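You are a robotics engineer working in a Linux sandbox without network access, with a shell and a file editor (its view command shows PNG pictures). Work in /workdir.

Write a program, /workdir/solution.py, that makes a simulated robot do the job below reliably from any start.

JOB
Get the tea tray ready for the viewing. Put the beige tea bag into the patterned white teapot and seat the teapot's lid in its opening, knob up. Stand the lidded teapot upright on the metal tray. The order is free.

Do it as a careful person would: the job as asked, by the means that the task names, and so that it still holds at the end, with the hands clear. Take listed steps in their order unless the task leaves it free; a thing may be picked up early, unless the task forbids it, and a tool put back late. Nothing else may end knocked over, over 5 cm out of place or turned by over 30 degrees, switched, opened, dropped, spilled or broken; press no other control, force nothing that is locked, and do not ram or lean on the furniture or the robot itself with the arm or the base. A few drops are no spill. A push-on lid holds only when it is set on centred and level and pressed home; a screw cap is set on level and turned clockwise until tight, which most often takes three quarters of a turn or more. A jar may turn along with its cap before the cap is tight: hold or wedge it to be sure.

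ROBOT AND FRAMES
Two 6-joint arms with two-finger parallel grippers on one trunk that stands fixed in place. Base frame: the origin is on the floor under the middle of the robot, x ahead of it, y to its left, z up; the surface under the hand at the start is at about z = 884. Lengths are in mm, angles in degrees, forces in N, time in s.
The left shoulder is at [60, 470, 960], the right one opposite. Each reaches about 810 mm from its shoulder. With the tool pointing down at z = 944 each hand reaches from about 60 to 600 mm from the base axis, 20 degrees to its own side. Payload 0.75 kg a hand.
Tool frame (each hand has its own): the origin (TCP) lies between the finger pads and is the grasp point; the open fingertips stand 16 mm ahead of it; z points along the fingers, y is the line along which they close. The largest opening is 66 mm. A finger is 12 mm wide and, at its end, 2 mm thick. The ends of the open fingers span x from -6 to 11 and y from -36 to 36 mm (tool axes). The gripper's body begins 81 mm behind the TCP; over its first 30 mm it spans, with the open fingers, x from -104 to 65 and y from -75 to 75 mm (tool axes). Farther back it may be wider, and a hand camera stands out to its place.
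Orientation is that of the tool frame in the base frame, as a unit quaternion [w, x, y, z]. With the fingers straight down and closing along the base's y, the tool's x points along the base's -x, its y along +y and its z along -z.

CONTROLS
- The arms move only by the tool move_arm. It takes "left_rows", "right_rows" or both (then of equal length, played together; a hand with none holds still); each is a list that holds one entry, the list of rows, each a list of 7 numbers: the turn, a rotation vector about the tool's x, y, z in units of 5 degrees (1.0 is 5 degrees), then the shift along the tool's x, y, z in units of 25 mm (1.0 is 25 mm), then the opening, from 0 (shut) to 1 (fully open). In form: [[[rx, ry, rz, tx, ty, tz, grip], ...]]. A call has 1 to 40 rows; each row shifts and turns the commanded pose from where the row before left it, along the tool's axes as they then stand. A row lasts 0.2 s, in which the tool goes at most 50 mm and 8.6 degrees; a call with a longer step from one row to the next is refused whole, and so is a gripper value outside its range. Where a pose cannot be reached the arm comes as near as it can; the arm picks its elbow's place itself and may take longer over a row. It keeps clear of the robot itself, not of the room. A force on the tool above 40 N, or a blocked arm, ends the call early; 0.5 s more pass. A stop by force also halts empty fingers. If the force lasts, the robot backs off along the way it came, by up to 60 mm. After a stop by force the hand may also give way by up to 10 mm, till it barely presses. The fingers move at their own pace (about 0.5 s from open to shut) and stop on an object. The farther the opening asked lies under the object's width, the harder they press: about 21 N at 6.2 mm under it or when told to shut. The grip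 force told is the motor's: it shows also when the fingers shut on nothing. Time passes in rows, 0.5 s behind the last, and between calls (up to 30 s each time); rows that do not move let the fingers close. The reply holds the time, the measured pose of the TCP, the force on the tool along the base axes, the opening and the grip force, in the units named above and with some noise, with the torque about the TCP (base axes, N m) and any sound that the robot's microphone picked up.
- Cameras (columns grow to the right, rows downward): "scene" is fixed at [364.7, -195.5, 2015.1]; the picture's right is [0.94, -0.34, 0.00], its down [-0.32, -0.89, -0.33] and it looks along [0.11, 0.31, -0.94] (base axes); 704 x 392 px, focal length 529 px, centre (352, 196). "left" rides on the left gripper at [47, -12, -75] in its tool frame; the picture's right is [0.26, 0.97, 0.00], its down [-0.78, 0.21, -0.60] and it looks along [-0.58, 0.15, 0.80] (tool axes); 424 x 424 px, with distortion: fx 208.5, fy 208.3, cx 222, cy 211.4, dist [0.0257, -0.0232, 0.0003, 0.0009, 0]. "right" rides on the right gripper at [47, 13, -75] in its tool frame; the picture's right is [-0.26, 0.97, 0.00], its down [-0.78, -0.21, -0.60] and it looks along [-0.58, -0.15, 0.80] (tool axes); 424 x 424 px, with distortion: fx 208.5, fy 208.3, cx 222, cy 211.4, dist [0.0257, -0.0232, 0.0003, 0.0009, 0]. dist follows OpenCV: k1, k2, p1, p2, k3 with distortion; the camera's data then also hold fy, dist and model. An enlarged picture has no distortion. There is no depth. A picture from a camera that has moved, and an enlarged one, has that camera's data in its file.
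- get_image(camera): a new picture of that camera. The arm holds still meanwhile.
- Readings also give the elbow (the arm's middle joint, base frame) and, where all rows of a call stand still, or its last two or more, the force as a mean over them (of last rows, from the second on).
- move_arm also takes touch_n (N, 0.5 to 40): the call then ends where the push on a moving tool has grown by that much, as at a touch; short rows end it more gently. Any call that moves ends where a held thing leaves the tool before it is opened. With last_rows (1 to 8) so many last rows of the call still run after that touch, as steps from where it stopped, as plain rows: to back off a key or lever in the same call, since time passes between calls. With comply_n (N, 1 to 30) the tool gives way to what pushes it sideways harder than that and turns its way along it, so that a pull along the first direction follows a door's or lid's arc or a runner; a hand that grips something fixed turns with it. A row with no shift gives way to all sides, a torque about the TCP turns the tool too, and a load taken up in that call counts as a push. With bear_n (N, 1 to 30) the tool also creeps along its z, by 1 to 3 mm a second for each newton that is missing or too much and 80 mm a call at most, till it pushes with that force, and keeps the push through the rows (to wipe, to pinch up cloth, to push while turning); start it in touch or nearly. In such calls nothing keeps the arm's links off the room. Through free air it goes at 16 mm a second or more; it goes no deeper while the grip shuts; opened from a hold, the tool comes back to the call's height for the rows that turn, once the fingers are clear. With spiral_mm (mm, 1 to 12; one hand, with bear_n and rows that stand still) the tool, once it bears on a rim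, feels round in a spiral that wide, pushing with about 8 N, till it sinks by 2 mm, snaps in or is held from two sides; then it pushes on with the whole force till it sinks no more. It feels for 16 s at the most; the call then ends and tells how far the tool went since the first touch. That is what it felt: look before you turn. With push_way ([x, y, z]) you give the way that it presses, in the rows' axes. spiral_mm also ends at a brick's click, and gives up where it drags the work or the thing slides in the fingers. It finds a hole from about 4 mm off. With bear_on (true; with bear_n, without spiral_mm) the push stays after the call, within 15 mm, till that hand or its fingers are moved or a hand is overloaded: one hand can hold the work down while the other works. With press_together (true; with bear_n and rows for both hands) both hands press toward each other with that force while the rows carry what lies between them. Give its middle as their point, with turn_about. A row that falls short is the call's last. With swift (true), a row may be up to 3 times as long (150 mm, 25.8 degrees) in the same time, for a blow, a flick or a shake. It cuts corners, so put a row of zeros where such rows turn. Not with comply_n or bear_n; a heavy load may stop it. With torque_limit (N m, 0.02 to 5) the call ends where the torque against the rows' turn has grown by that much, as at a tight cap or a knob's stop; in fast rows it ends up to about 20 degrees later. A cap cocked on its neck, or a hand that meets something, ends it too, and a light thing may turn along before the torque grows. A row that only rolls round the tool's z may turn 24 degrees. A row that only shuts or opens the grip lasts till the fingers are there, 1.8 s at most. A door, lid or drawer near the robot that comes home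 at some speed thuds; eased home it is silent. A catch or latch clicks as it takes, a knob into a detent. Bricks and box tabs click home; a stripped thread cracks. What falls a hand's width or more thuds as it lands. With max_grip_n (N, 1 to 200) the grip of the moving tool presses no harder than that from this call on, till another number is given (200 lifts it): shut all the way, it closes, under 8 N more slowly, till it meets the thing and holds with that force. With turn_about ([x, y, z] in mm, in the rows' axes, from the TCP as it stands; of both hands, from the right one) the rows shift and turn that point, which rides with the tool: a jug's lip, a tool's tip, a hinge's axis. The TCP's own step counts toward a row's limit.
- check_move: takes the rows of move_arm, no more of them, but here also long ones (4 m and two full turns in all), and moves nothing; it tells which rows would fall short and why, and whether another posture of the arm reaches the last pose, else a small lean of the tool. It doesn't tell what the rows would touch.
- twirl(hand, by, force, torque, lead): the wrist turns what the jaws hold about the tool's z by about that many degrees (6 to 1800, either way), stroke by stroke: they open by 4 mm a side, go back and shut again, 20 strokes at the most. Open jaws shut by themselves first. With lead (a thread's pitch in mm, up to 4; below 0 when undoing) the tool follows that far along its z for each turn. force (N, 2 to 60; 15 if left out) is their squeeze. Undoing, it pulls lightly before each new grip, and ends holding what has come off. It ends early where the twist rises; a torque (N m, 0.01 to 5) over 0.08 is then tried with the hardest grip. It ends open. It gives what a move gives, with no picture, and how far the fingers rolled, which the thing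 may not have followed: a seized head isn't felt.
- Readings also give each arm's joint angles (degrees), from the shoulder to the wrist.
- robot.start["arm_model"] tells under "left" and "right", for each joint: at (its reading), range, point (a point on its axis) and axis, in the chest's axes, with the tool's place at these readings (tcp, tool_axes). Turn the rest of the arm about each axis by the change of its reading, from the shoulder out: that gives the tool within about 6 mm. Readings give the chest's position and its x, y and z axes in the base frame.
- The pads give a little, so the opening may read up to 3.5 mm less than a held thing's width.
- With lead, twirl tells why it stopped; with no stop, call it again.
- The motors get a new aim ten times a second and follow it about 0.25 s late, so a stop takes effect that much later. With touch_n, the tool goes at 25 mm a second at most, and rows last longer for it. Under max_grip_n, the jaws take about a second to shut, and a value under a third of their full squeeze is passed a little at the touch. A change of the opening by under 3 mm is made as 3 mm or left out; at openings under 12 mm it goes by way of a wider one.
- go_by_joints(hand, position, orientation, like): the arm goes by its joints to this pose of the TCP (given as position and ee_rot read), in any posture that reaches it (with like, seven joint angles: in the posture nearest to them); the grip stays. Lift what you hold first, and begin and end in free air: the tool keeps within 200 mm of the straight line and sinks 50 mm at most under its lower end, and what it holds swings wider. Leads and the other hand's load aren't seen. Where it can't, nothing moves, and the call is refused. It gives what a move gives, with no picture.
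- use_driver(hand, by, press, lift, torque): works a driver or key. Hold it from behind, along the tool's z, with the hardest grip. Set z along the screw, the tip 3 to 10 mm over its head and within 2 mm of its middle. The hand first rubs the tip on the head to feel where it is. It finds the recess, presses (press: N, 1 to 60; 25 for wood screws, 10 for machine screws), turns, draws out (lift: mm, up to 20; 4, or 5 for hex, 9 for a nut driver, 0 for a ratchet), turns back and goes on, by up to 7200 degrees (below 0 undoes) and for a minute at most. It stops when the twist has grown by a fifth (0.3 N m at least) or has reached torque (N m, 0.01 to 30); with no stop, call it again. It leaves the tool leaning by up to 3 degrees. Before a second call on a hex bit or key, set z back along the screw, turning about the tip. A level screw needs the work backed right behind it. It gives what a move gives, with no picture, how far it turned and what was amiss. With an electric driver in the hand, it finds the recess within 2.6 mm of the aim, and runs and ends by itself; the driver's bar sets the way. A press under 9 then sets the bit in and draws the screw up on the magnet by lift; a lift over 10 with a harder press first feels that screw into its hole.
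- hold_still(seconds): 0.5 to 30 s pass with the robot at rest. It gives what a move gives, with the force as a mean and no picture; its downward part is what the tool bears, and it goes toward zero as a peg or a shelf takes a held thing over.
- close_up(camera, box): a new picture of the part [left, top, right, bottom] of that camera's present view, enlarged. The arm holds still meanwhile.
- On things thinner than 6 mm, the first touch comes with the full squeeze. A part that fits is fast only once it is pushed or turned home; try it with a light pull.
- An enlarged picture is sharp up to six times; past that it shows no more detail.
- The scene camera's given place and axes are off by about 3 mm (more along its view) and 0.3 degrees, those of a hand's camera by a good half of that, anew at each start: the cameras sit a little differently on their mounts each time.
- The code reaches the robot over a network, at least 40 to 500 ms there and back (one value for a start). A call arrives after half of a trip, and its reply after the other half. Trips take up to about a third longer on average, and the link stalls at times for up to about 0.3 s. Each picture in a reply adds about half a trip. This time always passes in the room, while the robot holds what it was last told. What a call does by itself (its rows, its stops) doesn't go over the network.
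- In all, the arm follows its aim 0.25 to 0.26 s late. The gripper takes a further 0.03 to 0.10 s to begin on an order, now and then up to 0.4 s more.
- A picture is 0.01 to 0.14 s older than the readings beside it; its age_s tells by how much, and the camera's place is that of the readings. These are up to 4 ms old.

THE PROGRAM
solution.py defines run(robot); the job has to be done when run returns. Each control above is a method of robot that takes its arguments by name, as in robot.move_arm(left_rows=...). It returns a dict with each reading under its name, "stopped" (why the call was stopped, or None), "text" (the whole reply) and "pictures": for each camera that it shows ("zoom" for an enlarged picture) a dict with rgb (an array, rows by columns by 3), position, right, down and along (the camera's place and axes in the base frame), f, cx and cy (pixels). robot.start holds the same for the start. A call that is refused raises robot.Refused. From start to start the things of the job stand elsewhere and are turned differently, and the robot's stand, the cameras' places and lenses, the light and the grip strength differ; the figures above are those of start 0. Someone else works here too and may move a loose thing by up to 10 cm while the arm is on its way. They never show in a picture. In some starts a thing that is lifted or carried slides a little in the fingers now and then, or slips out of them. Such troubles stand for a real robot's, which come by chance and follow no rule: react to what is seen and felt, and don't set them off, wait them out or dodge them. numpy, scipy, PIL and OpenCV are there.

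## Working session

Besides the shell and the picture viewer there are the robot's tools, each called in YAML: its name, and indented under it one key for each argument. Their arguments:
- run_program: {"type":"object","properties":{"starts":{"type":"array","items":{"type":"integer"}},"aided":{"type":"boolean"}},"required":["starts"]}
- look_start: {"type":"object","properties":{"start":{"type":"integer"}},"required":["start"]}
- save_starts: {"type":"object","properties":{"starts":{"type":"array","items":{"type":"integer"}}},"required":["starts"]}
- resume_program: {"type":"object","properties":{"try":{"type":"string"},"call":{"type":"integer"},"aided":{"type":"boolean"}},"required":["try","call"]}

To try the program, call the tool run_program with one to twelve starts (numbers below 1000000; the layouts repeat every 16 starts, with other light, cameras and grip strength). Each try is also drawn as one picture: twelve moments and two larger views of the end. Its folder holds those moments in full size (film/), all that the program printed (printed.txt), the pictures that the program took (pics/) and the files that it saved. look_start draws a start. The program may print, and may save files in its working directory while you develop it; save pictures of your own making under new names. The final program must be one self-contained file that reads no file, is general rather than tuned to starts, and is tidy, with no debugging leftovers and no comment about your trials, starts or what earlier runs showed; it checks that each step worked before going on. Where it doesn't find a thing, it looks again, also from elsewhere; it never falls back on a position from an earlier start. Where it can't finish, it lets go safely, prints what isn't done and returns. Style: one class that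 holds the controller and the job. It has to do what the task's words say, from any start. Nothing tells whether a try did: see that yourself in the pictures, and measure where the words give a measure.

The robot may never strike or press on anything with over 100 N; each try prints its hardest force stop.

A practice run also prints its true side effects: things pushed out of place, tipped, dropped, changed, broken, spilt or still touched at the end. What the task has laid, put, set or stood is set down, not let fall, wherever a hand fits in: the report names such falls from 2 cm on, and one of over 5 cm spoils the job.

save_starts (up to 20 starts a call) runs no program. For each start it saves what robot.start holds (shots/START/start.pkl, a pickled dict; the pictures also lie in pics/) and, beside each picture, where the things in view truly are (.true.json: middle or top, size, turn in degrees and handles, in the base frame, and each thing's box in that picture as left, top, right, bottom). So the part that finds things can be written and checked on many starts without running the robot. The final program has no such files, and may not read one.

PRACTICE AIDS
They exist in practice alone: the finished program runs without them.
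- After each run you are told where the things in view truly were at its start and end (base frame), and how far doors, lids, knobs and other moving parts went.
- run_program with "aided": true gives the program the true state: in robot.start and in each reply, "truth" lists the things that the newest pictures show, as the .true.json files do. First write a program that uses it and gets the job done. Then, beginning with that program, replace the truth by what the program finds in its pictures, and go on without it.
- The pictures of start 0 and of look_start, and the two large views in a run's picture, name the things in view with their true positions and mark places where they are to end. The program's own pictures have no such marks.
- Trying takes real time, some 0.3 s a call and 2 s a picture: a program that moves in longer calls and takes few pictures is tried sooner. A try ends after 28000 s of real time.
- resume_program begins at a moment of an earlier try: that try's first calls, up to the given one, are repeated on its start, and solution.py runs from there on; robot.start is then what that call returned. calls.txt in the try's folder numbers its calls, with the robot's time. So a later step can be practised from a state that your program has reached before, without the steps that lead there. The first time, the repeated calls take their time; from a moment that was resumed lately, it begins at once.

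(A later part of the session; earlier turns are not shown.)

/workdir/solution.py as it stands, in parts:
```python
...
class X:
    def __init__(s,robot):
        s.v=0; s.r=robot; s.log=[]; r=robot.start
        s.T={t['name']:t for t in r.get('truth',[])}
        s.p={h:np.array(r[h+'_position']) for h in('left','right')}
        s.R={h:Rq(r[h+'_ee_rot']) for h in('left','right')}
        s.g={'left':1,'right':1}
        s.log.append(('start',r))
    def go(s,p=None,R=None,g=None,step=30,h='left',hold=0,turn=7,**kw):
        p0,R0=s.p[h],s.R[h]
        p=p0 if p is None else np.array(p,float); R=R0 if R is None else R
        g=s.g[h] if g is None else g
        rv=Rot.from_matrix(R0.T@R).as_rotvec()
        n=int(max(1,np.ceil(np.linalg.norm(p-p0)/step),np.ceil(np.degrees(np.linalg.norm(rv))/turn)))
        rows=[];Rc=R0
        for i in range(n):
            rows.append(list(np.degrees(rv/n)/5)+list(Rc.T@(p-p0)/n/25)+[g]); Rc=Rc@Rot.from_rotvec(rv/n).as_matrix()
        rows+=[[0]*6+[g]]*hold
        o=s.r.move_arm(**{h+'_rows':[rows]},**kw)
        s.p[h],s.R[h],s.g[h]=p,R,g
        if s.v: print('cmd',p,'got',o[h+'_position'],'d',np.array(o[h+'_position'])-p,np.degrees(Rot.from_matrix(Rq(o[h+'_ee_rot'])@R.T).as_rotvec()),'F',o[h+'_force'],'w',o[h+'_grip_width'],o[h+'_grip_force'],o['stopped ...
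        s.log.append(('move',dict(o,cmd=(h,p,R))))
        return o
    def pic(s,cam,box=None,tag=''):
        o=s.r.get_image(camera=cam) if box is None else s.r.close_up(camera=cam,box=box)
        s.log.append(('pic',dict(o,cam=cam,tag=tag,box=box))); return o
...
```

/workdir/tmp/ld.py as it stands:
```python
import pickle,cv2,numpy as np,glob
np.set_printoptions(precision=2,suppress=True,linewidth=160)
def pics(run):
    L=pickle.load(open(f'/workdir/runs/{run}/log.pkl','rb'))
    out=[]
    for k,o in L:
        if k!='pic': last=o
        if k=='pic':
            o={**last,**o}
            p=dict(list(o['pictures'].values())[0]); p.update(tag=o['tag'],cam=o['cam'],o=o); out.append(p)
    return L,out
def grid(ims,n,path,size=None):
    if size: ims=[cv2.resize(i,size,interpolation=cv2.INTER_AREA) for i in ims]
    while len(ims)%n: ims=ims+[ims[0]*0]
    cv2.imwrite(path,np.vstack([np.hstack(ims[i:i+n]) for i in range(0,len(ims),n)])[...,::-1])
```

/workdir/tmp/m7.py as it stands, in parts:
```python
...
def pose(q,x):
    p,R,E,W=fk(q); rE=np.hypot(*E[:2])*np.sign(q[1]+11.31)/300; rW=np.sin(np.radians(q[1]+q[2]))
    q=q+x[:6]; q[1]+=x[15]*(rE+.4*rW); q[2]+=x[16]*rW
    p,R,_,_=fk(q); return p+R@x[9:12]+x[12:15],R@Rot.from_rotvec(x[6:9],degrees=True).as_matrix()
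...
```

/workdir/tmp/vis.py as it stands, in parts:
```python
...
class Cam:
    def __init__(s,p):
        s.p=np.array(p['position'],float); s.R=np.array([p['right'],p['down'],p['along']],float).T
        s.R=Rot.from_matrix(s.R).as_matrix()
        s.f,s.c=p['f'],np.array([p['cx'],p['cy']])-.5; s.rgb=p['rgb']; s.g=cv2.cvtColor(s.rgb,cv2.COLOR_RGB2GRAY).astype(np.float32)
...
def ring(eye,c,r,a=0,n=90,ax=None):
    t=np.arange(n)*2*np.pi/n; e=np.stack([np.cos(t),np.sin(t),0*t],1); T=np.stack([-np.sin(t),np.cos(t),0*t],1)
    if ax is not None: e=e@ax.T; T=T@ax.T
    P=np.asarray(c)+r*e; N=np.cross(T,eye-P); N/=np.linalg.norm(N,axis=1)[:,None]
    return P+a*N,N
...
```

```bash
cd /workdir
cat > core.py <<'E'
import math
from types import SimpleNamespace

import cv2
import numpy as np
from scipy.ndimage import gaussian_filter1d
from scipy.optimize import least_squares
from scipy.spatial.transform import Rotation

# Lengths are in mm and angles in degrees; heights of things count from the surface they stand on.
COUNTER_Z = 885.0
UP = np.array([0.0, 0.0, 1.0])

SIDES = {"left": -1, "right": 1}
UPPER_ARM, FOREARM, HAND, ELBOW_CRANK = 305.94, 300.0, 200.0, 11.31
JOINT_LOW = np.array([-170, -98, 26, -165, 12, -168])
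JOINT_HIGH = np.array([170, 66, 165, 165, 122, 168])
JOINT_SLACK = np.array([0.18, 0.65, 0.45, 0.12, 0.2, 0.15])
ARM_ERROR_SPREAD = np.array([2, 1.5, 1.5, 4, 2, 3.5, 0.5, 0.5, 6, 6, 3, 0.5])
FINGERTIP = np.array([3.5, 0.0, 15.5])
HAND_VIEW = [60, 10, 384, 334]

RIM = SimpleNamespace(radius=33.05, bead=-2.0, height=93.0, contrast=1)
LID = SimpleNamespace(radius=32.5, bead=2.0, height=7.0, contrast=0)


class Unfinished(Exception):
    pass


class TeaTray:
    def __init__(self, robot):
        self.robot = robot
        self.reading = dict(robot.start)
        self.opening = {hand: 1.0 for hand in SIDES}
        self.slack = {hand: np.zeros(6) for hand in SIDES}
        self.mount = {}
        for hand in SIDES:
            p, R = self.read_pose(hand)
            view = self.as_view(robot.start["pictures"][hand])
            self.mount[hand] = SimpleNamespace(eye=R.T @ (view.eye - p), axes=R.T @ view.axes, shift=np.zeros(3))
        n = len(ARM_ERROR_SPREAD)
        self.slot = {"left": slice(0, n), "right": slice(n, 2 * n)}
        for i, name in enumerate(("pot", "lid", "bag", "cup")):
            self.slot[name] = slice(2 * n + 2 * i, 2 * n + 2 * i + 2)
        self.belief = np.zeros(2 * n + 8)
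        self.doubt = np.diag(np.r_[ARM_ERROR_SPREAD, ARM_ERROR_SPREAD, [1000.0] * 8] ** 2)

    # ---- geometry

    @staticmethod
    def about_z(degrees):
        c, s = math.cos(math.radians(degrees)), math.sin(math.radians(degrees))
        return np.array([[c, -s, 0], [s, c, 0], [0, 0, 1]])

    @staticmethod
    def about_y(degrees):
        c, s = math.cos(math.radians(degrees)), math.sin(math.radians(degrees))
        return np.array([[c, 0, s], [0, 1, 0], [-s, 0, c]])

    @staticmethod
    def turn(vector):
        return cv2.Rodrigues(np.radians(np.array(vector, float)))[0]

    @staticmethod
    def turn_of(R):
        return Rotation.from_matrix(R).as_rotvec(degrees=True)

    @staticmethod
    def heading(vector):
        return math.degrees(math.atan2(vector[1], vector[0]))

    @staticmethod
    def wrap(degrees):
        return (degrees + 180) % 360 - 180

    def way(self, degrees):
        return self.about_z(degrees)[:, 0]

    def attitude(self, heading, lean=0.0, roll=0.0):
        """Fingers down, then leant toward the heading, then rolled about their own axis."""
        return self.about_z(heading) @ self.about_y(180 - lean) @ self.about_z(roll)

    @staticmethod
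    def shoulder(hand):
        return np.array([60.0, -470.0 * SIDES[hand], 960.0])

    def forward(self, hand, q):
        side = SIDES[hand]
        base = self.about_z(side * q[0])
        forearm = base @ self.about_y(q[1] + q[2])
        R = forearm @ self.about_z(side * q[3]) @ self.about_y(q[4]) @ self.about_z(side * q[5])
        elbow = UPPER_ARM * (base @ self.about_y(q[1] + ELBOW_CRANK))[:, 2]
        return self.shoulder(hand) + elbow + FOREARM * forearm[:, 2] + HAND * R[:, 2], R

    def inverse(self, hand, p, R):
        side = SIDES[hand]
        wrist = p - HAND * R[:, 2] - self.shoulder(hand)
        out = math.hypot(wrist[0], wrist[1])
        span = min(max(math.hypot(out, wrist[2]), 20.0), UPPER_ARM + FOREARM - 0.01)
        pitch = math.atan2(out, wrist[2])
        upper = math.degrees(pitch - math.acos((UPPER_ARM**2 + span**2 - FOREARM**2) / (2 * UPPER_ARM * span)))
        lower = math.degrees(pitch + math.acos((FOREARM**2 + span**2 - UPPER_ARM**2) / (2 * FOREARM * span)))
        yaw = self.heading(wrist)
        M = (self.about_z(yaw) @ self.about_y(lower)).T @ R
        return np.array([side * yaw, upper - ELBOW_CRANK, lower - upper + ELBOW_CRANK,
                         side * self.heading(M[:, 2]), math.degrees(math.acos(min(1, max(-1, M[2, 2])))),
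                         side * self.heading([-M[2, 0], M[2, 1]])])

    # ---- where the hands truly are

    def read_pose(self, hand):
        quaternion = np.roll(self.reading[hand + "_ee_rot"], -1)
        return np.array(self.reading[hand + "_position"], float), Rotation.from_quat(quaternion).as_matrix()

    def joints(self, hand):
        return self.inverse(hand, *self.read_pose(hand))

    def true_pose(self, hand, q=None, belief=None):
        """The tool's pose with the arm's estimated joint offsets, sag and mounting errors."""
        q = self.joints(hand) if q is None else q
        error = (self.belief if belief is None else belief)[self.slot[hand]]
        bent = q + error[:6]
        bent[1] += error[11] * (math.sin(math.radians(q[1] + ELBOW_CRANK)) + 0.4 * math.sin(math.radians(q[1] + q[2])))
        p, R = self.forward(hand, bent)
        return p + error[8:11], R @ self.turn([error[6], error[7], 0])

    def joints_for(self, hand, p, R):
        """The joint readings at which the tool truly has this pose."""
        read_p, read_R = p, R
        for _ in range(4):
            q = self.inverse(hand, read_p, read_R)
            true_p, true_R = self.true_pose(hand, q)
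            at_p, at_R = self.forward(hand, q)
            read_p, read_R = at_p + p - true_p, R @ true_R.T @ at_R
        return self.inverse(hand, read_p, read_R)

    @staticmethod
    def leeway(q):
        return float(np.min(np.minimum(q - JOINT_LOW, JOINT_HIGH - q)))

    def forget(self, name):
        slot = self.slot[name]
        self.doubt[slot, :] = self.doubt[:, slot] = 0
        self.doubt[slot, slot] = np.eye(2) * 1000.0**2

    def learn(self, name, misfit, spread):
        """One Kalman step that drives misfit(belief) to zero. Tells whether the thing was still where believed."""
        stayed = True
        for _ in range(2):
            miss = misfit(self.belief)
            slope = np.array([(misfit(self.belief + step) - miss) / 0.01 for step in 0.01 * np.eye(len(self.belief))]).T
            expected = slope @ self.doubt @ slope.T + np.diag(np.square(spread))
            if not stayed or miss[:2] @ np.linalg.solve(expected[:2, :2], miss[:2]) < 16:
                break
            self.forget(name)
            stayed = False
        gain = self.doubt @ slope.T @ np.linalg.inv(expected)
        self.belief = self.belief - gain @ miss
        self.doubt = self.doubt - gain @ expected @ gain.T
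        return stayed

    def learn_from_scene(self, name, point):
        return self.learn(name, lambda belief: point[:2] - belief[self.slot[name]], [1.5, 1.5])

    def learn_from_hand(self, view, name, point, normal, height, spread):
        """Takes in a hand's sight of a level thing of known height; gives its place under the new estimate."""
        p, R = view.pose
        point, normal = R.T @ (point - p), R.T @ normal

        def misfit(belief):
            p, R = self.true_pose(view.hand, view.joints, belief)
            return np.r_[p + R @ point - np.r_[belief[self.slot[name]], height], np.degrees((R @ normal)[:2])]

        self.learn(name, misfit, spread)
        self.place_view(view)
        return view.pose[0] + view.pose[1] @ point

    # ---- motion

    def call(self, control, **arguments):
        reply = getattr(self.robot, control)(**arguments)
        self.reading.update(reply)
        return reply

    def follow(self, hand, path, **options):
        """Runs through joint readings, one a row, leading each joint by the slack that its friction takes up."""
        last = self.joints(hand)
        p, R = self.forward(hand, last + self.slack[hand])
        rows = []
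        for q in path:
            self.slack[hand] = np.clip(self.slack[hand] + 8 * (q - last), -JOINT_SLACK, JOINT_SLACK)
            last = q
            next_p, next_R = self.forward(hand, q + self.slack[hand])
            turn = self.turn_of(R.T @ next_R)
            parts = math.ceil(max(np.linalg.norm(turn) / 8.4, np.linalg.norm(next_p - p) / 48, 1e-6))
            for _ in range(parts):
                rows.append([*(turn / parts / 5), *(R.T @ (next_p - p) / parts / 25), self.opening[hand]])
                R = R @ self.turn(turn / parts)
            p = next_p
        for i in range(0, len(rows), 40):
            chunk = [[float(v) for v in row] for row in rows[i:i + 40]]
            reply = self.call("move_arm", **{hand + "_rows": [chunk]}, **options)
            if reply["stopped"]:
                return reply["stopped"]
        return None

    @staticmethod
    def pace(rows):
        """Fractions of a way, eased at both ends."""
        s = np.linspace(0, 1, math.ceil(1.3 * rows + 1e-6) + 1)[1:]
        return s - 0.3 * np.sin(2 * np.pi * s) / (2 * np.pi)

    def swing(self, hand, p, R):
        """Goes to a pose by the joints; for free air only."""
        start, end = self.joints(hand), self.joints_for(hand, p, R)
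        rows = max(np.max(np.abs(end - start) / [5, 5, 6, 7, 7, 7.5]), 1)
        return self.follow(hand, [start + s * (end - start) for s in self.pace(rows)])

    def line(self, hand, p, R=None, step=20.0, **options):
        """Goes to a pose on a straight line, by step mm a row."""
        from_p, from_R = self.true_pose(hand)
        turn = np.zeros(3) if R is None else self.turn_of(R @ from_R.T)
        rows = max(np.linalg.norm(p - from_p) / step, np.linalg.norm(turn) / min(6.0, step / 2))
        path = [self.joints_for(hand, from_p + s * (p - from_p), self.turn(s * turn) @ from_R) for s in self.pace(rows)]
        return self.follow(hand, path, **options)

    def settle(self, hand, p, R, within=1.0, step=20.0):
        """Goes to a pose and takes out what friction and sag leave over."""
        for _ in range(6):
            stopped = self.line(hand, p, R, step)
            if stopped or np.linalg.norm(self.true_pose(hand)[0] - p) < within:
                return stopped
        return None

    def grip(self, hand, width, **options):
        self.opening[hand] = width / 66.0
        row = [0.0] * 6 + [self.opening[hand]]
        self.call("move_arm", **{hand + "_rows": [[row] * 3]}, **options)
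        return self.reading[hand + "_grip_width"]

    # ---- pictures

    @staticmethod
    def as_view(picture):
        axes = np.array([picture["right"], picture["down"], picture["along"]], float).T
        rgb = np.ascontiguousarray(picture["rgb"], np.uint8)
        return SimpleNamespace(eye=np.array(picture["position"], float), axes=Rotation.from_matrix(axes).as_matrix(),
                               f=picture["f"], centre=np.array([picture["cx"], picture["cy"]]) - 0.5, rgb=rgb,
                               grey=cv2.cvtColor(rgb, cv2.COLOR_RGB2GRAY).astype(np.float32))

    def hand_view(self, hand, box=HAND_VIEW):
        view = self.as_view(self.call("close_up", camera=hand, box=box)["pictures"]["zoom"])
        R = view.axes @ self.mount[hand].axes.T
        view.hand, view.joints = hand, self.inverse(hand, view.eye - R @ self.mount[hand].eye, R)
        self.place_view(view)
        return view

    def place_view(self, view):
        mount = self.mount[view.hand]
        view.pose = p, R = self.true_pose(view.hand, view.joints)
        view.eye, view.axes = p + R @ (mount.eye + mount.shift), R @ mount.axes

    def scene_view(self, point=None, reach=None):
        """The scene camera's picture, enlarged to show reach mm all round the point."""
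        if point is None:
            return self.as_view(self.call("get_image", camera="scene")["pictures"]["scene"])
        whole = self.as_view(self.robot.start["pictures"]["scene"])
        size = np.array(whole.grey.shape[::-1])
        half = size / 2 * np.clip(2 * reach * whole.f / np.linalg.norm(point - whole.eye) / size[1], 1 / 6, 1)
        middle = np.clip(self.project(whole, point), half, size - half)
        box = [int(v) for v in np.r_[middle - half, middle + half].round()]
        return self.as_view(self.call("close_up", camera="scene", box=box)["pictures"]["zoom"])

    @staticmethod
    def project(view, points):
        d = (points - view.eye) @ view.axes
        return d[..., :2] / np.maximum(d[..., 2:], 1e-3) * view.f + view.centre

    @staticmethod
    def sample(image, pixels):
        """The image at these pixels; NaN outside of it."""
        flat = np.clip(pixels, -9, 9999).astype(np.float32).reshape(-1, pixels.shape[-2], 2)
        values = cv2.remap(image, flat[..., 0], flat[..., 1], cv2.INTER_LINEAR, borderValue=(math.nan,) * 4)
        return values.reshape(pixels.shape[:-1] + image.shape[2:])

    def edges(self, view, points, outward, reach, contrast):
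        """Seeks the strongest edge across each point; contrast is +1 if brighter outside, 0 if either may be."""
        at = self.project(view, points)
        normal = self.project(view, points + 0.1 * outward) - at
        normal /= np.linalg.norm(normal, axis=1, keepdims=True) + 1e-12
        along = normal[:, ::-1] * [-1, 1]
        steps = np.arange(-reach - 2, reach + 2.01, 0.5)
        profile = np.mean([self.sample(view.grey, (at + k * along)[:, None] + steps[:, None] * normal[:, None])
                           for k in range(-2, 3)], axis=0)
        slope = np.nan_to_num(2 * gaussian_filter1d(profile, 2.0, axis=1, order=1, mode="nearest"))
        slope = slope * contrast if contrast else np.abs(slope)
        best = slope[:, 4:-4].argmax(axis=1) + 4
        before, peak, after = (slope[np.arange(len(best)), best + k] for k in (-1, 0, 1))
        offset = steps[best] + 0.5 * np.clip(0.5 * (before - after) / np.minimum(before - 2 * peak + after, -1e-6), -1, 1)
        return at + offset[:, None] * normal, normal, peak

    def fit_outline(self, view, outline, start, firmness, contrast, reaches, usable=True):
        """Fits outline(x) -> (points, outward ways) to the picture's edges. Gives x and which points agree."""
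        x = start = np.array(start, float)
        for reach in reaches:
            found, normal, strength = self.edges(view, *outline(x), reach, contrast)
            used = (strength > 1.0) & usable

            def gaps(x):
                return np.sum((self.project(view, outline(x)[0]) - found) * normal, axis=1)

            x = least_squares(lambda x: np.r_[gaps(x)[used], (x - start) * firmness], x,
                              loss="cauchy", f_scale=0.3, max_nfev=30).x
        return x, used & (np.abs(gaps(x)) < 0.7)

    def ring_outline(self, view, ring, centre, lean=np.eye(3), count=120):
        angle = np.arange(count) * 2 * np.pi / count
        spoke = np.stack([np.cos(angle), np.sin(angle), 0 * angle], axis=1) @ lean.T
        points = centre + ring.radius * spoke
        outward = np.cross(np.cross(lean[:, 2], spoke), view.eye - points)
        outward /= np.linalg.norm(outward, axis=1, keepdims=True)
        return points + ring.bead * outward, outward

    def seek_ring(self, view, ring, near, reach, step=1.5):
        """The best place for a level ring within reach of a point, and its mean contrast."""
        grey = cv2.GaussianBlur(view.grey, (0, 0), 1.0)
        steps = np.arange(-reach, reach + 0.1, step)
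        centres = near + np.stack(np.meshgrid(steps, steps, [0.0]), axis=-1).reshape(-1, 3)
        spokes = np.array([self.way(a) for a in range(0, 360, 8)])
        gap = max(1.5 * np.linalg.norm(near - view.eye) / view.f, 0.8 * step)
        outer, inner = (self.sample(grey, self.project(view, centres[:, None] + (ring.radius + ring.bead + d) * spokes))
                        for d in (gap, -gap))
        rise = np.nan_to_num(outer - inner)
        score = np.clip(rise * ring.contrast, -40, 40) if ring.contrast else np.minimum(np.abs(rise), 12)
        score = score.mean(axis=1)
        return centres[score.argmax()], score.max()

    def fit_ring(self, view, ring, centre, rise=0.02, tilt=0.02, lean=np.eye(3), usable=True, reaches=(7, 4, 2, 2)):
        """A ring's centre and normal and the share of it that is seen; rise and tilt hold height and lean back."""
        def outline(x):
            return self.ring_outline(view, ring, x[:3], self.turn([x[3], x[4], 0]) @ lean)

        x, agrees = self.fit_outline(view, outline, np.r_[centre, 0, 0], np.array([1e-3, 1e-3, rise, tilt, tilt]),
                                     ring.contrast, reaches, usable)
        return x[:3], (self.turn([x[3], x[4], 0]) @ lean)[:, 2], agrees.mean()

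    def find_mount(self, view):
        """Finds how the camera truly sits on the hand from the outline of the open fingertips."""
        points, edge, outward = [], [], []
        for side in (-1, 1):
            for back in range(2, 26, 2):
                points.append([-1.5 - 0.33 * back, side * (33 + 0.085 * back), 15.2 - back])
                edge.append([0.33, -0.085 * side, 1])
                outward.append([-1, 0, 0])
            for x in range(7):
                points.append([0.5 + x, side * 33, 15.2])
                edge.append([1, 0, 0])
                outward.append([0, 0, 1])
        mount = self.mount[view.hand]
        own = SimpleNamespace(**{**vars(view), "eye": mount.eye, "axes": mount.axes})
        across = np.cross(edge, points - mount.eye)
        across *= np.sign(np.sum(across * outward, axis=1, keepdims=True)) / np.linalg.norm(across, axis=1, keepdims=True)
        shift, agrees = self.fit_outline(own, lambda x: (points - x, across), np.zeros(3), 1e-3, 1, (14, 8, 3, 3))
        if agrees.mean() > 0.8 and np.linalg.norm(shift) < 12:
            mount.shift = shift
            self.place_view(view)
            return True
        return False
E
cat > dev.py <<'E'

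import pickle
np.set_printoptions(precision=1,suppress=True,linewidth=160)
class Dev(TeaTray):
    def __init__(s,robot):
        s.log=[('start',robot.start)]; s.T={}; s.eat(robot.start); s.tag=''
        super().__init__(robot)
    def eat(s,o):
        for t in o.get('truth',[]) or []:
            if t['name']=='teacup':
                s.T['cups']=[c for c in s.T.get('cups',[]) if np.linalg.norm(np.subtract(c['centre'],t['centre']))>60]+[t]
            else: s.T.setdefault(t['name'],{}).update(t)
    def call(s,control,**a):
        o=super().call(control,**a); s.eat(o)
        s.log.append(('pic' if o.get('pictures') else 'move',dict(o,tag=s.tag,cam=a.get('camera'),args=a,belief=s.belief.copy(),shift={h:m.shift for h,m in s.mount.items()})))
        if o.get('stopped'): print('   STOP',o['stopped'])
        return o
    def save(s): pickle.dump(s.log,open('log.pkl','wb'))
    def pot_truth(s):
        t=s.T['teapot']; return np.r_[t['centre'][:2],978.]+2.8*s.way(t['yaw']),t['yaw']
    def st(s,h,tag=''):
        p,R=s.true_pose(h); print(tag,h,'true',p,'F',s.reading[h+'_force'],'w',s.reading[h+'_grip_width'],s.reading[h+'_grip_force'])
    def calib(s,h,roll=0):
        c,yaw=s.pot_truth(); s.learn_from_scene('pot',c); az=s.heading(c-s.shoulder(h))
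        for dz,dr,lean,ro in((100,-10,10,0),(60,0,5,roll+50),(50,0,5,roll)):
            s.swing(h,c+[0,0,dz]+dr*s.way(az),s.attitude(az,lean,ro))
            v=s.hand_view(h)
            if not s.mount[h].shift.any(): print('mount',s.find_mount(v),s.mount[h].shift)
            x,_=s.seek_ring(v,RIM,c,30); x,n,q=s.fit_ring(v,RIM,x)
            print('pot seen',x-c,np.degrees(n[:2]),round(q,2),end=' ')
            x=s.learn_from_hand(v,'pot',x,n,978,[.7,.7,.9,.7,.7]); print('->',x-c)
        print('belief',s.belief[s.slot[h]])
        return x
E
cat > exp.py <<'E'
def run(robot):
    s=Dev(robot)
    try: body(s)
    finally: s.save()
def body(s):
    h='left'
    c=s.calib(h); _,yaw=s.pot_truth(); az=s.heading(c-s.shoulder(h))
    # side view of the handle
    hp=c+75*s.way(yaw); hp[2]=945
    d=yaw-90
    s.line(h,c+[0,0,90]-80*s.way(d),s.attitude(az,20))
    s.line(h,hp-70*s.way(d)+[0,0,110],s.attitude(d,45))
    s.settle(h,hp-70*s.way(d),s.attitude(d,45)); s.tag='side'; s.hand_view(h); s.tag=''
    s.line(h,hp-70*s.way(d)+[0,0,110],s.attitude(d,45))
    # bag
    b=np.array(s.T['tea bag']['centre'],float); s.learn_from_scene('bag',b)
    h='right'; azb=s.heading(b-s.shoulder(h))
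    s.swing('left',s.shoulder('left')+[240,0,200],s.attitude(0))
    c=s.calib(h)
    R=s.attitude(0)
    s.line(h,c+[0,0,80]); s.line(h,b+[0,0,150],s.attitude(azb,10))
    R=s.turn(-8*s.way(azb+90))@R
    print(s.joints_for(h,b,R))
    s.settle(h,b+[0,0,60],R); s.tag='bag'; s.hand_view(h)
    s.grip(h,56)
    for z in (12,8,5,3,1,-1,-3,-5):
        s.line(h,np.r_[b[:2],885+z]-R@FINGERTIP,R,step=8); s.st(h,z)
    s.line(h,np.r_[b[:2],885+1]-R@FINGERTIP,R,step=8); s.st(h)
    s.hand_view(h)
    for w in (36,30,24,18,0):
        s.grip(h,w); s.st(h,w); s.hand_view(h)
    s.line(h,b+[0,0,60],R); s.st(h); s.hand_view(h); s.hand_view(h,[140,90,280,230])
    print(s.T['tea bag'])
E
cat core.py dev.py exp.py > solution.py
```

```text
(no output)
```

run_program:
  starts: [1]
  aided: true

```text
start 1: the program ran to its end; ended at 93 s after 53 calls; force stops 1, the hardest at 42 N; side effects: tea bag is still touched; picture: runs/005_start1/film.png
truly, at the start (base frame, mm): tea bag middle [400.0, -220.0, 890.0]; teapot middle [381.0, 41.0, 932.0], turned -79.0 degrees; teapot lid middle [439.0, 389.0, 901.0], turned 100.0 degrees; tea tray top [652.0, 83.0, 889.0], turned 79.0 degrees
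truly, at the end (base frame, mm): tea bag middle [396.0, -217.0, 925.0]; teapot middle [326.0, 134.0, 932.0], turned -78.0 degrees; teapot lid middle [439.0, 389.0, 901.0], turned 100.0 degrees; tea tray top [652.0, 83.0, 889.0], turned 79.0 degrees; teacup middle [705.0, -63.0, 920.0], turned 79.0 degrees; tea tray middle [652.0, 83.0, 893.0], turned 79.0 degrees
truly, parts that move: top island drawer slides from 0 (shut) to 424 (open) mm: 0 at the start, 0 to 0 on the way, 0 at the end; dishwasher door turns from 0 (shut) to 88 (open) degrees: -0 at the start, -0 to -0 on the way, -0 at the end
mount True [-0.3  0.5  1.8]
pot seen [-5.6 -0.8  1.4] [3.4 0.8] 1.0 -> [ 0.2 -0.2  0.5]
pot seen [-0.2  0.9 -1. ] [0.5 0.8] 0.98 -> [-0.1  0.3 -0.3]
pot seen [53.   3.4  8.8] [42.3  2.1] 0.19 -> [45.9  1.9 13.1]
belief [  4.9  -1.4   2.4 -11.2  -5.8   2.5   0.2  -1.4 -12.7  12.4  -3.3   0.6]
mount True [ 1.1  2.1 -2.6]
pot seen [ 2.  -1.1 -2.5] [-0.5  2.2] 0.94 -> [0.1 0.3 0.2]
pot seen [ 2.7 -0.3 -2.6] [-1.   1.6] 0.39 -> [ 0.9  0.2 -0.9]
pot seen [-1.  -0.6  0.6] [1.2 0.3] 0.84 -> [-0.6 -0.2  0.5]
belief [-0.9  0.1 -0.4  1.9 -1.6 -3.5 -0.2  0.4 -2.4 -6.6 -1.7 -0.1]
[ 38.   15.1 104.   -2.5  54.7  41. ]
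12 right true [ 402.2 -220.9  913.7] F [1.7, 2.0, 6.0] w 56.0 0.1
8 right true [ 402.2 -220.9  909.2] F [1.7, 2.8, 7.5] w 56.0 0.0
5 right true [ 400.7 -220.9  905. ] F [2.7, 1.2, 7.1] w 56.0 0.1
3 right true [ 401.7 -220.4  903.9] F [-16.0, -10.0, -0.5] w 56.0 0.6
1 right true [ 402.  -220.4  904.1] F [9.0, 10.1, 12.3] w 56.0 0.1
-1 right true [ 402.1 -220.4  904.1] F [3.1, 6.5, 20.3] w 56.2 0.9
-3 right true [ 402.2 -220.4  904.2] F [1.4, 4.3, 28.6] w 56.2 0.5
   STOP stopped in row 2 (right hand): the force on the tool passed its limit at 42 N (the readings are from after the stop); the commanded pose is now the measured one
-5 right true [ 402.  -220.6  904.5] F [-4.0, -2.4, 0.2] w 56.0 0.1
 right true [ 404.4 -219.5  907.8] F [-12.1, -10.9, -2.0] w 56.0 0.1
36 right true [ 404.6 -219.2  908.1] F [-5.6, -5.6, 1.2] w 36.0 0.1
30 right true [ 404.8 -218.9  908.2] F [-6.0, -5.2, 1.8] w 30.2 0.1
24 right true [ 404.9 -218.7  908.3] F [-5.3, -4.0, 0.8] w 23.8 0.2
18 right true [ 404.9 -218.2  908.3] F [-0.6, -0.8, 2.5] w 18.2 1.0
0 right true [ 404.8 -217.8  907.9] F [-0.3, -1.0, 1.6] w 1.5 7.5
 right true [ 399.4 -221.9  943.5] F [-0.9, -0.1, -10.1] w 0.8 6.3
{'name': 'tea bag', 'centre': [396.0, -217.0, 925.0], 'corners': [[376.0, -208.0, 923.0], [379.0, -229.0, 928.0], [411.0, -235.0, 928.0], [413.0, -203.0, 936.0]], 'top_z': 937.0}
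```

```bash
cd /workdir/tmp; python3 -c "
from ld import *
L,P=pics('005_start1')
for p in P[:5]: print([t['centre'] for t in p['o'].get('truth',[]) if t['name']=='teapot'])
grid([p['rgb'][::-1,::-1] for p in P[1:4]+P[7:]],4,'a.png',(340,340))
"; cut -c1-60 ../runs/005_start1/calls.txt | head -12
```

```text
[[381.0, 41.0, 932.0]]
[[381.0, 41.0, 932.0]]
[[340.0, 129.0, 932.0]]
[[326.0, 134.0, 932.0]]
[[326.0, 134.0, 932.0]]
1 2.5 s move_arm
2 2.7 s close_up
3 5.4 s move_arm
4 5.6 s close_up
5 8.3 s move_arm
6 8.5 s close_up
7 11.6 s move_arm
8 12.5 s move_arm
9 17.7 s move_arm
10 20.2 s move_arm
11 23.2 s move_arm
12 26.4 s move_arm
```

View /workdir/tmp/a.png

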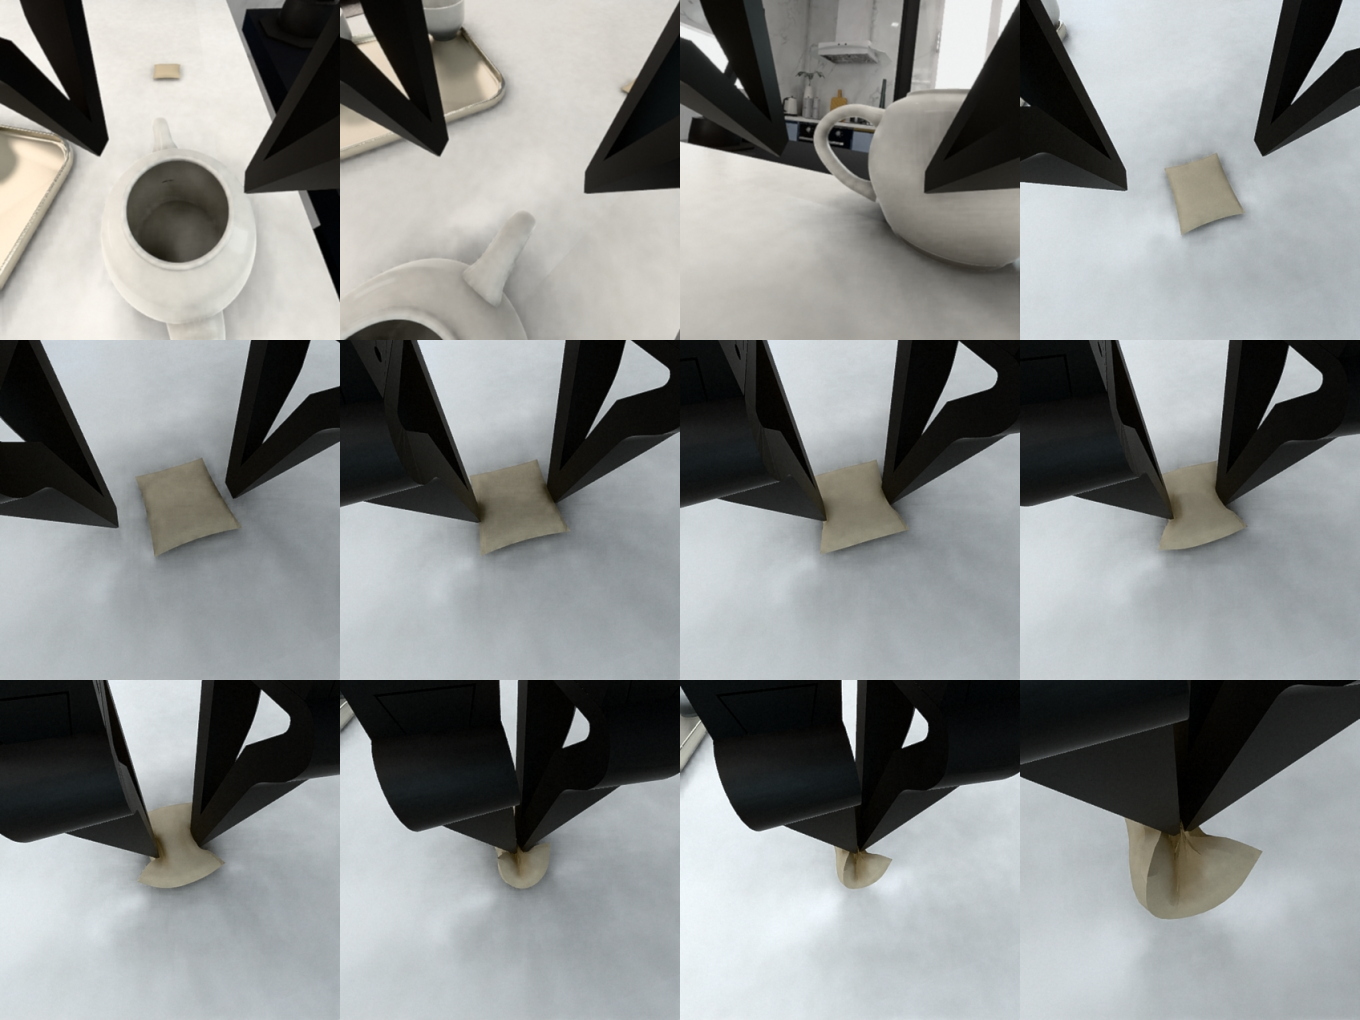

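```bash
cd /workdir
cat > exp.py <<'E'
def run(robot):
    s=Dev(robot)
    try: body(s)
    finally: s.save()
def body(s):
    h='left'
    c=s.calib(h); _,yaw=s.pot_truth(); az=s.heading(c-s.shoulder(h))
    hp=c+75*s.way(yaw); hp[2]=930
    d=yaw-90
    s.line(h,hp-50*s.way(d)+[0,0,110],s.attitude(d,45))
    s.settle(h,hp-50*s.way(d),s.attitude(d,45)); s.tag='side'; s.hand_view(h); s.tag=''
    s.line(h,hp-50*s.way(d)+[0,0,110],s.attitude(d,45))
    hp[2]=1020
    s.swing(h,hp+25*s.way(yaw),s.attitude(yaw+180,5)); s.tag='top'; s.hand_view(h); s.tag=''
    s.grip(h,0)
    s.swing(h,np.array([420,-20,1080.]),s.attitude(-90,20,0))
    s.swing('right',np.array([400,-150,1100.]),s.attitude(80,50,0)); s.tag='fingers'; s.hand_view('right')
    s.line(h,np.array([420,-20,1080.]),s.attitude(-90,20,0)@s.about_z(90)); s.hand_view('right')
E
cat core.py dev.py exp.py > solution.py
```

```text
(no output)
```

run_program:
  starts: [0]
  aided: true

```text
start 0: the program ran to its end; ended at 37 s after 19 calls; force stops 0; side effects: none; picture: runs/006_start0/film.png
truly, at the start (base frame, mm): tea bag middle [450.0, -20.0, 890.0]; teapot middle [440.0, 143.0, 932.0], turned 51.0 degrees; teapot lid middle [464.0, 381.0, 901.0], turned -86.0 degrees; tea tray top [707.0, 120.0, 889.0], turned 90.0 degrees
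truly, at the end (base frame, mm): tea bag middle [450.0, -20.0, 890.0]; teapot middle [486.0, 192.0, 932.0], turned 52.0 degrees; teapot lid middle [464.0, 381.0, 901.0], turned -86.0 degrees; tea tray top [707.0, 120.0, 889.0], turned 90.0 degrees; tea tray middle [707.0, 120.0, 893.0], turned 90.0 degrees; teacup middle [787.0, -13.0, 920.0], turned 90.0 degrees; teacup middle [792.0, 162.0, 920.0], turned 90.0 degrees
truly, parts that move: top island drawer slides from 0 (shut) to 424 (open) mm: 0 at the start, 0 to 0 on the way, 0 at the end
mount True [ 1.2  1.  -0.8]
pot seen [-1.7 -5.6  1.2] [-2.5  0.9] 1.0 -> [-0.4  0.1  0.1]
pot seen [-13.4  30.    4.4] [15.5  1.3] 0.22 -> [-16.8  26.    2.8]
pot seen [-18.6  28.4   0.6] [ 3.8 11.5] 0.29 -> [-23.1  23.8   1.1]
belief [  3.5  -0.3   0.5  -8.   -2.2  12.5  -1.7   1.6 -10.7   0.9  -1.1   0.4]
```

```bash
cd /workdir/tmp; cat > off.py <<'E'
import sys; sys.path.insert(0,'/workdir')
from ld import *
import importlib, core
from types import SimpleNamespace as NS
def ctrl(L): return core.TeaTray(NS(start=L[0][1]))
def hview(s,p):
    o=p['o']; h=p['cam']; s.belief=o['belief'].copy(); s.reading.update(o)
    for k in o['shift']: s.mount[k].shift=o['shift'][k]
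    v=s.as_view(p)
    if h!='scene':
        R=v.axes@s.mount[h].axes.T; v.hand,v.joints=h,s.inverse(h,v.eye-R@s.mount[h].eye,R); s.place_view(v)
    return v
def plane(s,v,c,u,w,r0,r1,z0,z1,res=.2,gam=1):
    a,b=np.meshgrid(np.arange(r0,r1,res),np.arange(z1,z0,-res))
    uv=s.project(v,c+a[...,None]*u+b[...,None]*w).astype(np.float32); im=cv2.remap(v.rgb,uv[...,0],uv[...,1],cv2.INTER_CUBIC)
    im=(255*(im/255.)**gam).astype(np.uint8)
    for r in range(int(np.ceil(r0/10))*10,r1,10):
        x=int((r-r0)/res); im[::3,x]=(255,0,0); cv2.putText(im,str(r),(x+1,12),0,.35,(0,0,255))
    for z in range(int(np.ceil(z0/10))*10+10,z1,10):
        y=int((z1-z)/res); im[y,::3]=(255,0,0); cv2.putText(im,str(z),(1,y-2),0,.35,(0,0,255))
    return im
def last(n=1): return sorted(glob.glob('/workdir/runs/*'))[-n].split('/')[-1]
E
python3 -c "
from off import *
L,P=pics(last()); s=ctrl(L); u=s.way(51); c=np.array([440,143,885.])+2.8*u
a=plane(s,hview(s,P[3]),c,u,core.UP,30,110,10,100)
b=plane(s,hview(s,P[4]),c+[0,0,80],u,s.way(141),30,110,-45,45)
v=hview(s,P[5]); p,R=s.true_pose('left'); d=plane(s,v,p,R[:,1],-R[:,2],-60,60,-25,110,.3,.5)
v=hview(s,P[6]); p,R=s.true_pose('left'); e=plane(s,v,p,R[:,0],-R[:,2],-60,60,-25,110,.3,.5)
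grid([a,b,d,e],4,'a.png',(400,450))
"
```

```text
(no output)
```

View /workdir/tmp/a.png

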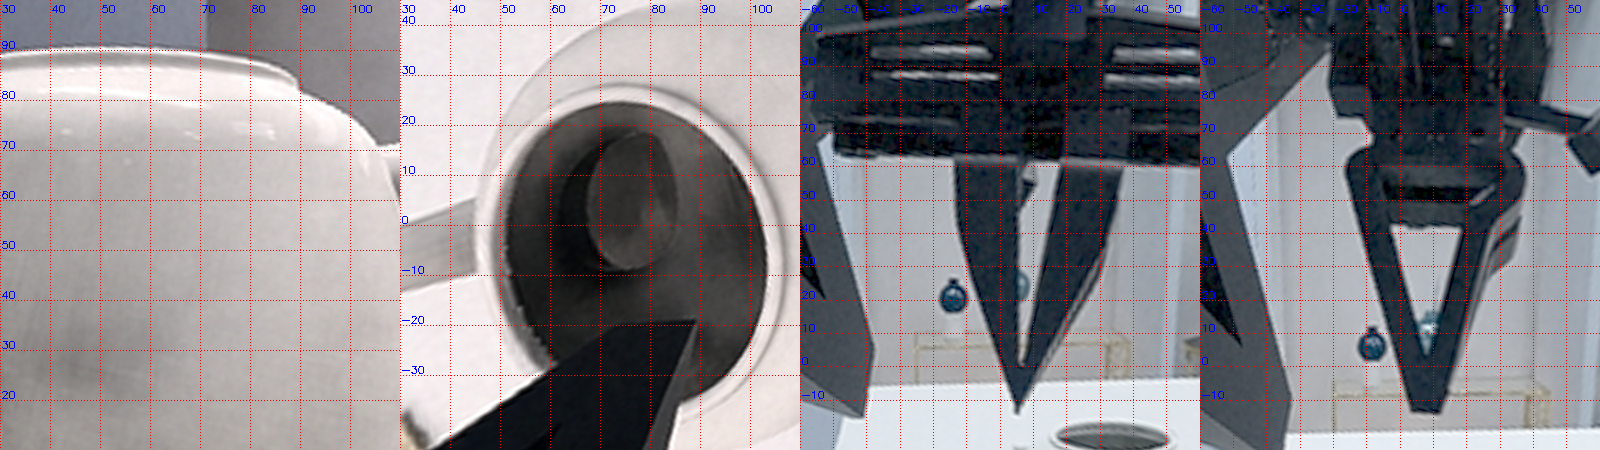

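```bash
cd /workdir/tmp; ls ../runs/006_start0/film; python3 -c "
from off import *
L,P=pics('006_start0')
for k,o in L[:7]: print(k,o.get('t'),o.get('left_position'),o.get('left_force'),[t['centre'] for t in o.get('truth',[]) if t['name']=='teapot'], [l for l in o['text'].split('\n') if 'sound' in l or 'hear' in l])
f=sorted(glob.glob('../runs/006_start0/film/*'))[:4]
grid([cv2.imread(x)[...,::-1] for x in f],4,'a.png',(400,300))
"
```

```text
00_0s.png
01_5s.png
02_5s.png
03_11s.png
04_17s.png
05_17s.png
06_23s.png
07_23s.png
08_31s.png
09_36s.png
10_36s.png
11_37s.png
start 0.0 [315.2, 275.9, 1167.0] [0.5, 0.5, -0.5] [[440.0, 143.0, 932.0]] []
move 2.1 [434.0, 149.3, 1075.6] [-7.9, 7.7, -3.4] [[440.0, 143.0, 932.0]] []
pic None None None [[440.0, 143.0, 932.0]] []
move 5.1 [437.8, 141.7, 1037.6] [4.9, -2.4, 6.9] [[486.0, 192.0, 932.0]] []
pic None None None [[486.0, 192.0, 932.0]] []
move 7.8 [446.8, 145.3, 1031.9] [-16.7, 13.5, -7.4] [[486.0, 192.0, 932.0]] []
pic None None None [[486.0, 192.0, 932.0]] []
```

View /workdir/tmp/a.png

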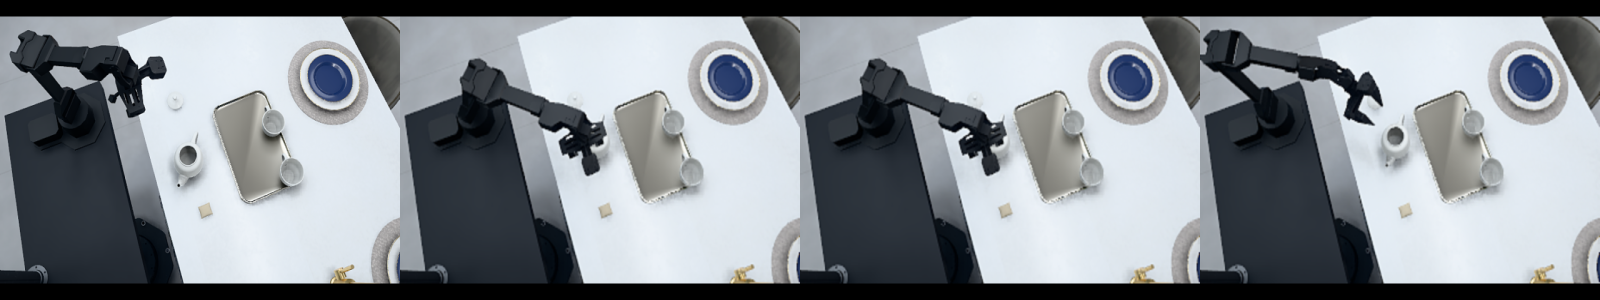

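```bash
cd /workdir
python3 - <<'E'
s=open('dev.py').read()
a=s.index("    def calib")
s=s[:a]+'''    def calib(s,h,roll=0):
        c,yaw=s.pot_truth(); s.learn_from_scene('pot',c)
        todo=[(100,-10,10,0),(60,0,5,roll+50),(50,0,5,roll)]
        while todo:
            dz,dr,lean,ro=todo[0]; az=s.heading(c-s.shoulder(h))
            while s.leeway(s.joints_for(h,c+[0,0,dz]+dr*s.way(az),s.attitude(az,lean,ro)))<0: lean+=3; dr-=3
            s.swing(h,c+[0,0,dz]+dr*s.way(az),s.attitude(az,lean,ro))
            v=s.hand_view(h)
            if np.linalg.norm(s.pot_truth()[0]-c)>3:
                c,yaw=s.pot_truth(); s.forget('pot'); s.learn_from_scene('pot',c); print('moved'); continue
            todo.pop(0)
            if not s.mount[h].shift.any(): print('mount',s.find_mount(v),s.mount[h].shift)
            x,_=s.seek_ring(v,RIM,c,30); x,n,q=s.fit_ring(v,RIM,x)
            print('pot seen',x-c,np.degrees(n[:2]),round(q,2),end=' ')
            if q>.6: x=s.learn_from_hand(v,'pot',x,n,978,[.7,.7,.9,.7,.7])
            print('->',x-c)
        print('belief',s.belief[s.slot[h]])
        return x
    def potstate(s,tag=''):
        s.scene_view(np.array(s.T['teapot']['centre']),130); t=s.T['teapot']; print(tag,'pot',t['centre'],t['yaw'],'tilt',t['tilt'],t.get('foot_top_z'))
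    def trygrip(s,h,r,z,lean,lift=35):
        c,yaw=s.pot_truth(); c[2]=885
        R=s.attitude(yaw+180,lean); tip=c+r*s.way(yaw)+[0,0,z]; p=tip-R@FINGERTIP
        print('--- grip',r,z,lean,'q',s.joints_for(h,p,R))
        s.swing(h,p-R[:,2]*40+[0,0,60],R); s.grip(h,40); s.line(h,p-R[:,2]*40,R); s.settle(h,p,R)
        s.grip(h,0); s.st(h,'shut'); s.tag='shut'; s.hand_view(h); s.potstate('shut')
        s.settle(h,p+[0,0,lift],R,2,10); s.st(h,'up'); s.tag='up'; s.hand_view(h); s.potstate('up'); s.tag=''
        s.call('hold_still',seconds=4); s.potstate('4s')
        s.line(h,p+[0,0,2],R,8); s.st(h,'down'); s.grip(h,40); s.line(h,p-R[:,2]*40,R); s.line(h,p-R[:,2]*40+[0,0,60],R); s.potstate('left')
'''
open('dev.py','w').write(s)
E
cat > exp.py <<'E'
def run(robot):
    s=Dev(robot)
    try: body(s)
    finally: s.save()
def body(s):
    h='left'
    c=s.calib(h); _,yaw=s.pot_truth(); az=s.heading(c-s.shoulder(h))
    hp=c+75*s.way(yaw); hp[2]=935
    d=yaw-90
    s.line(h,hp-50*s.way(d)+[0,0,110],s.attitude(d,45))
    s.settle(h,hp-50*s.way(d),s.attitude(d,45)); s.tag='side'; s.hand_view(h); s.tag=''
    s.line(h,hp-50*s.way(d)+[0,0,110],s.attitude(d,45))
    s.trygrip(h,88,55,0)
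    s.trygrip(h,75,35,25)
    s.trygrip(h,65,72,25)
E
cat core.py dev.py exp.py > solution.py
```

```text
(no output)
```

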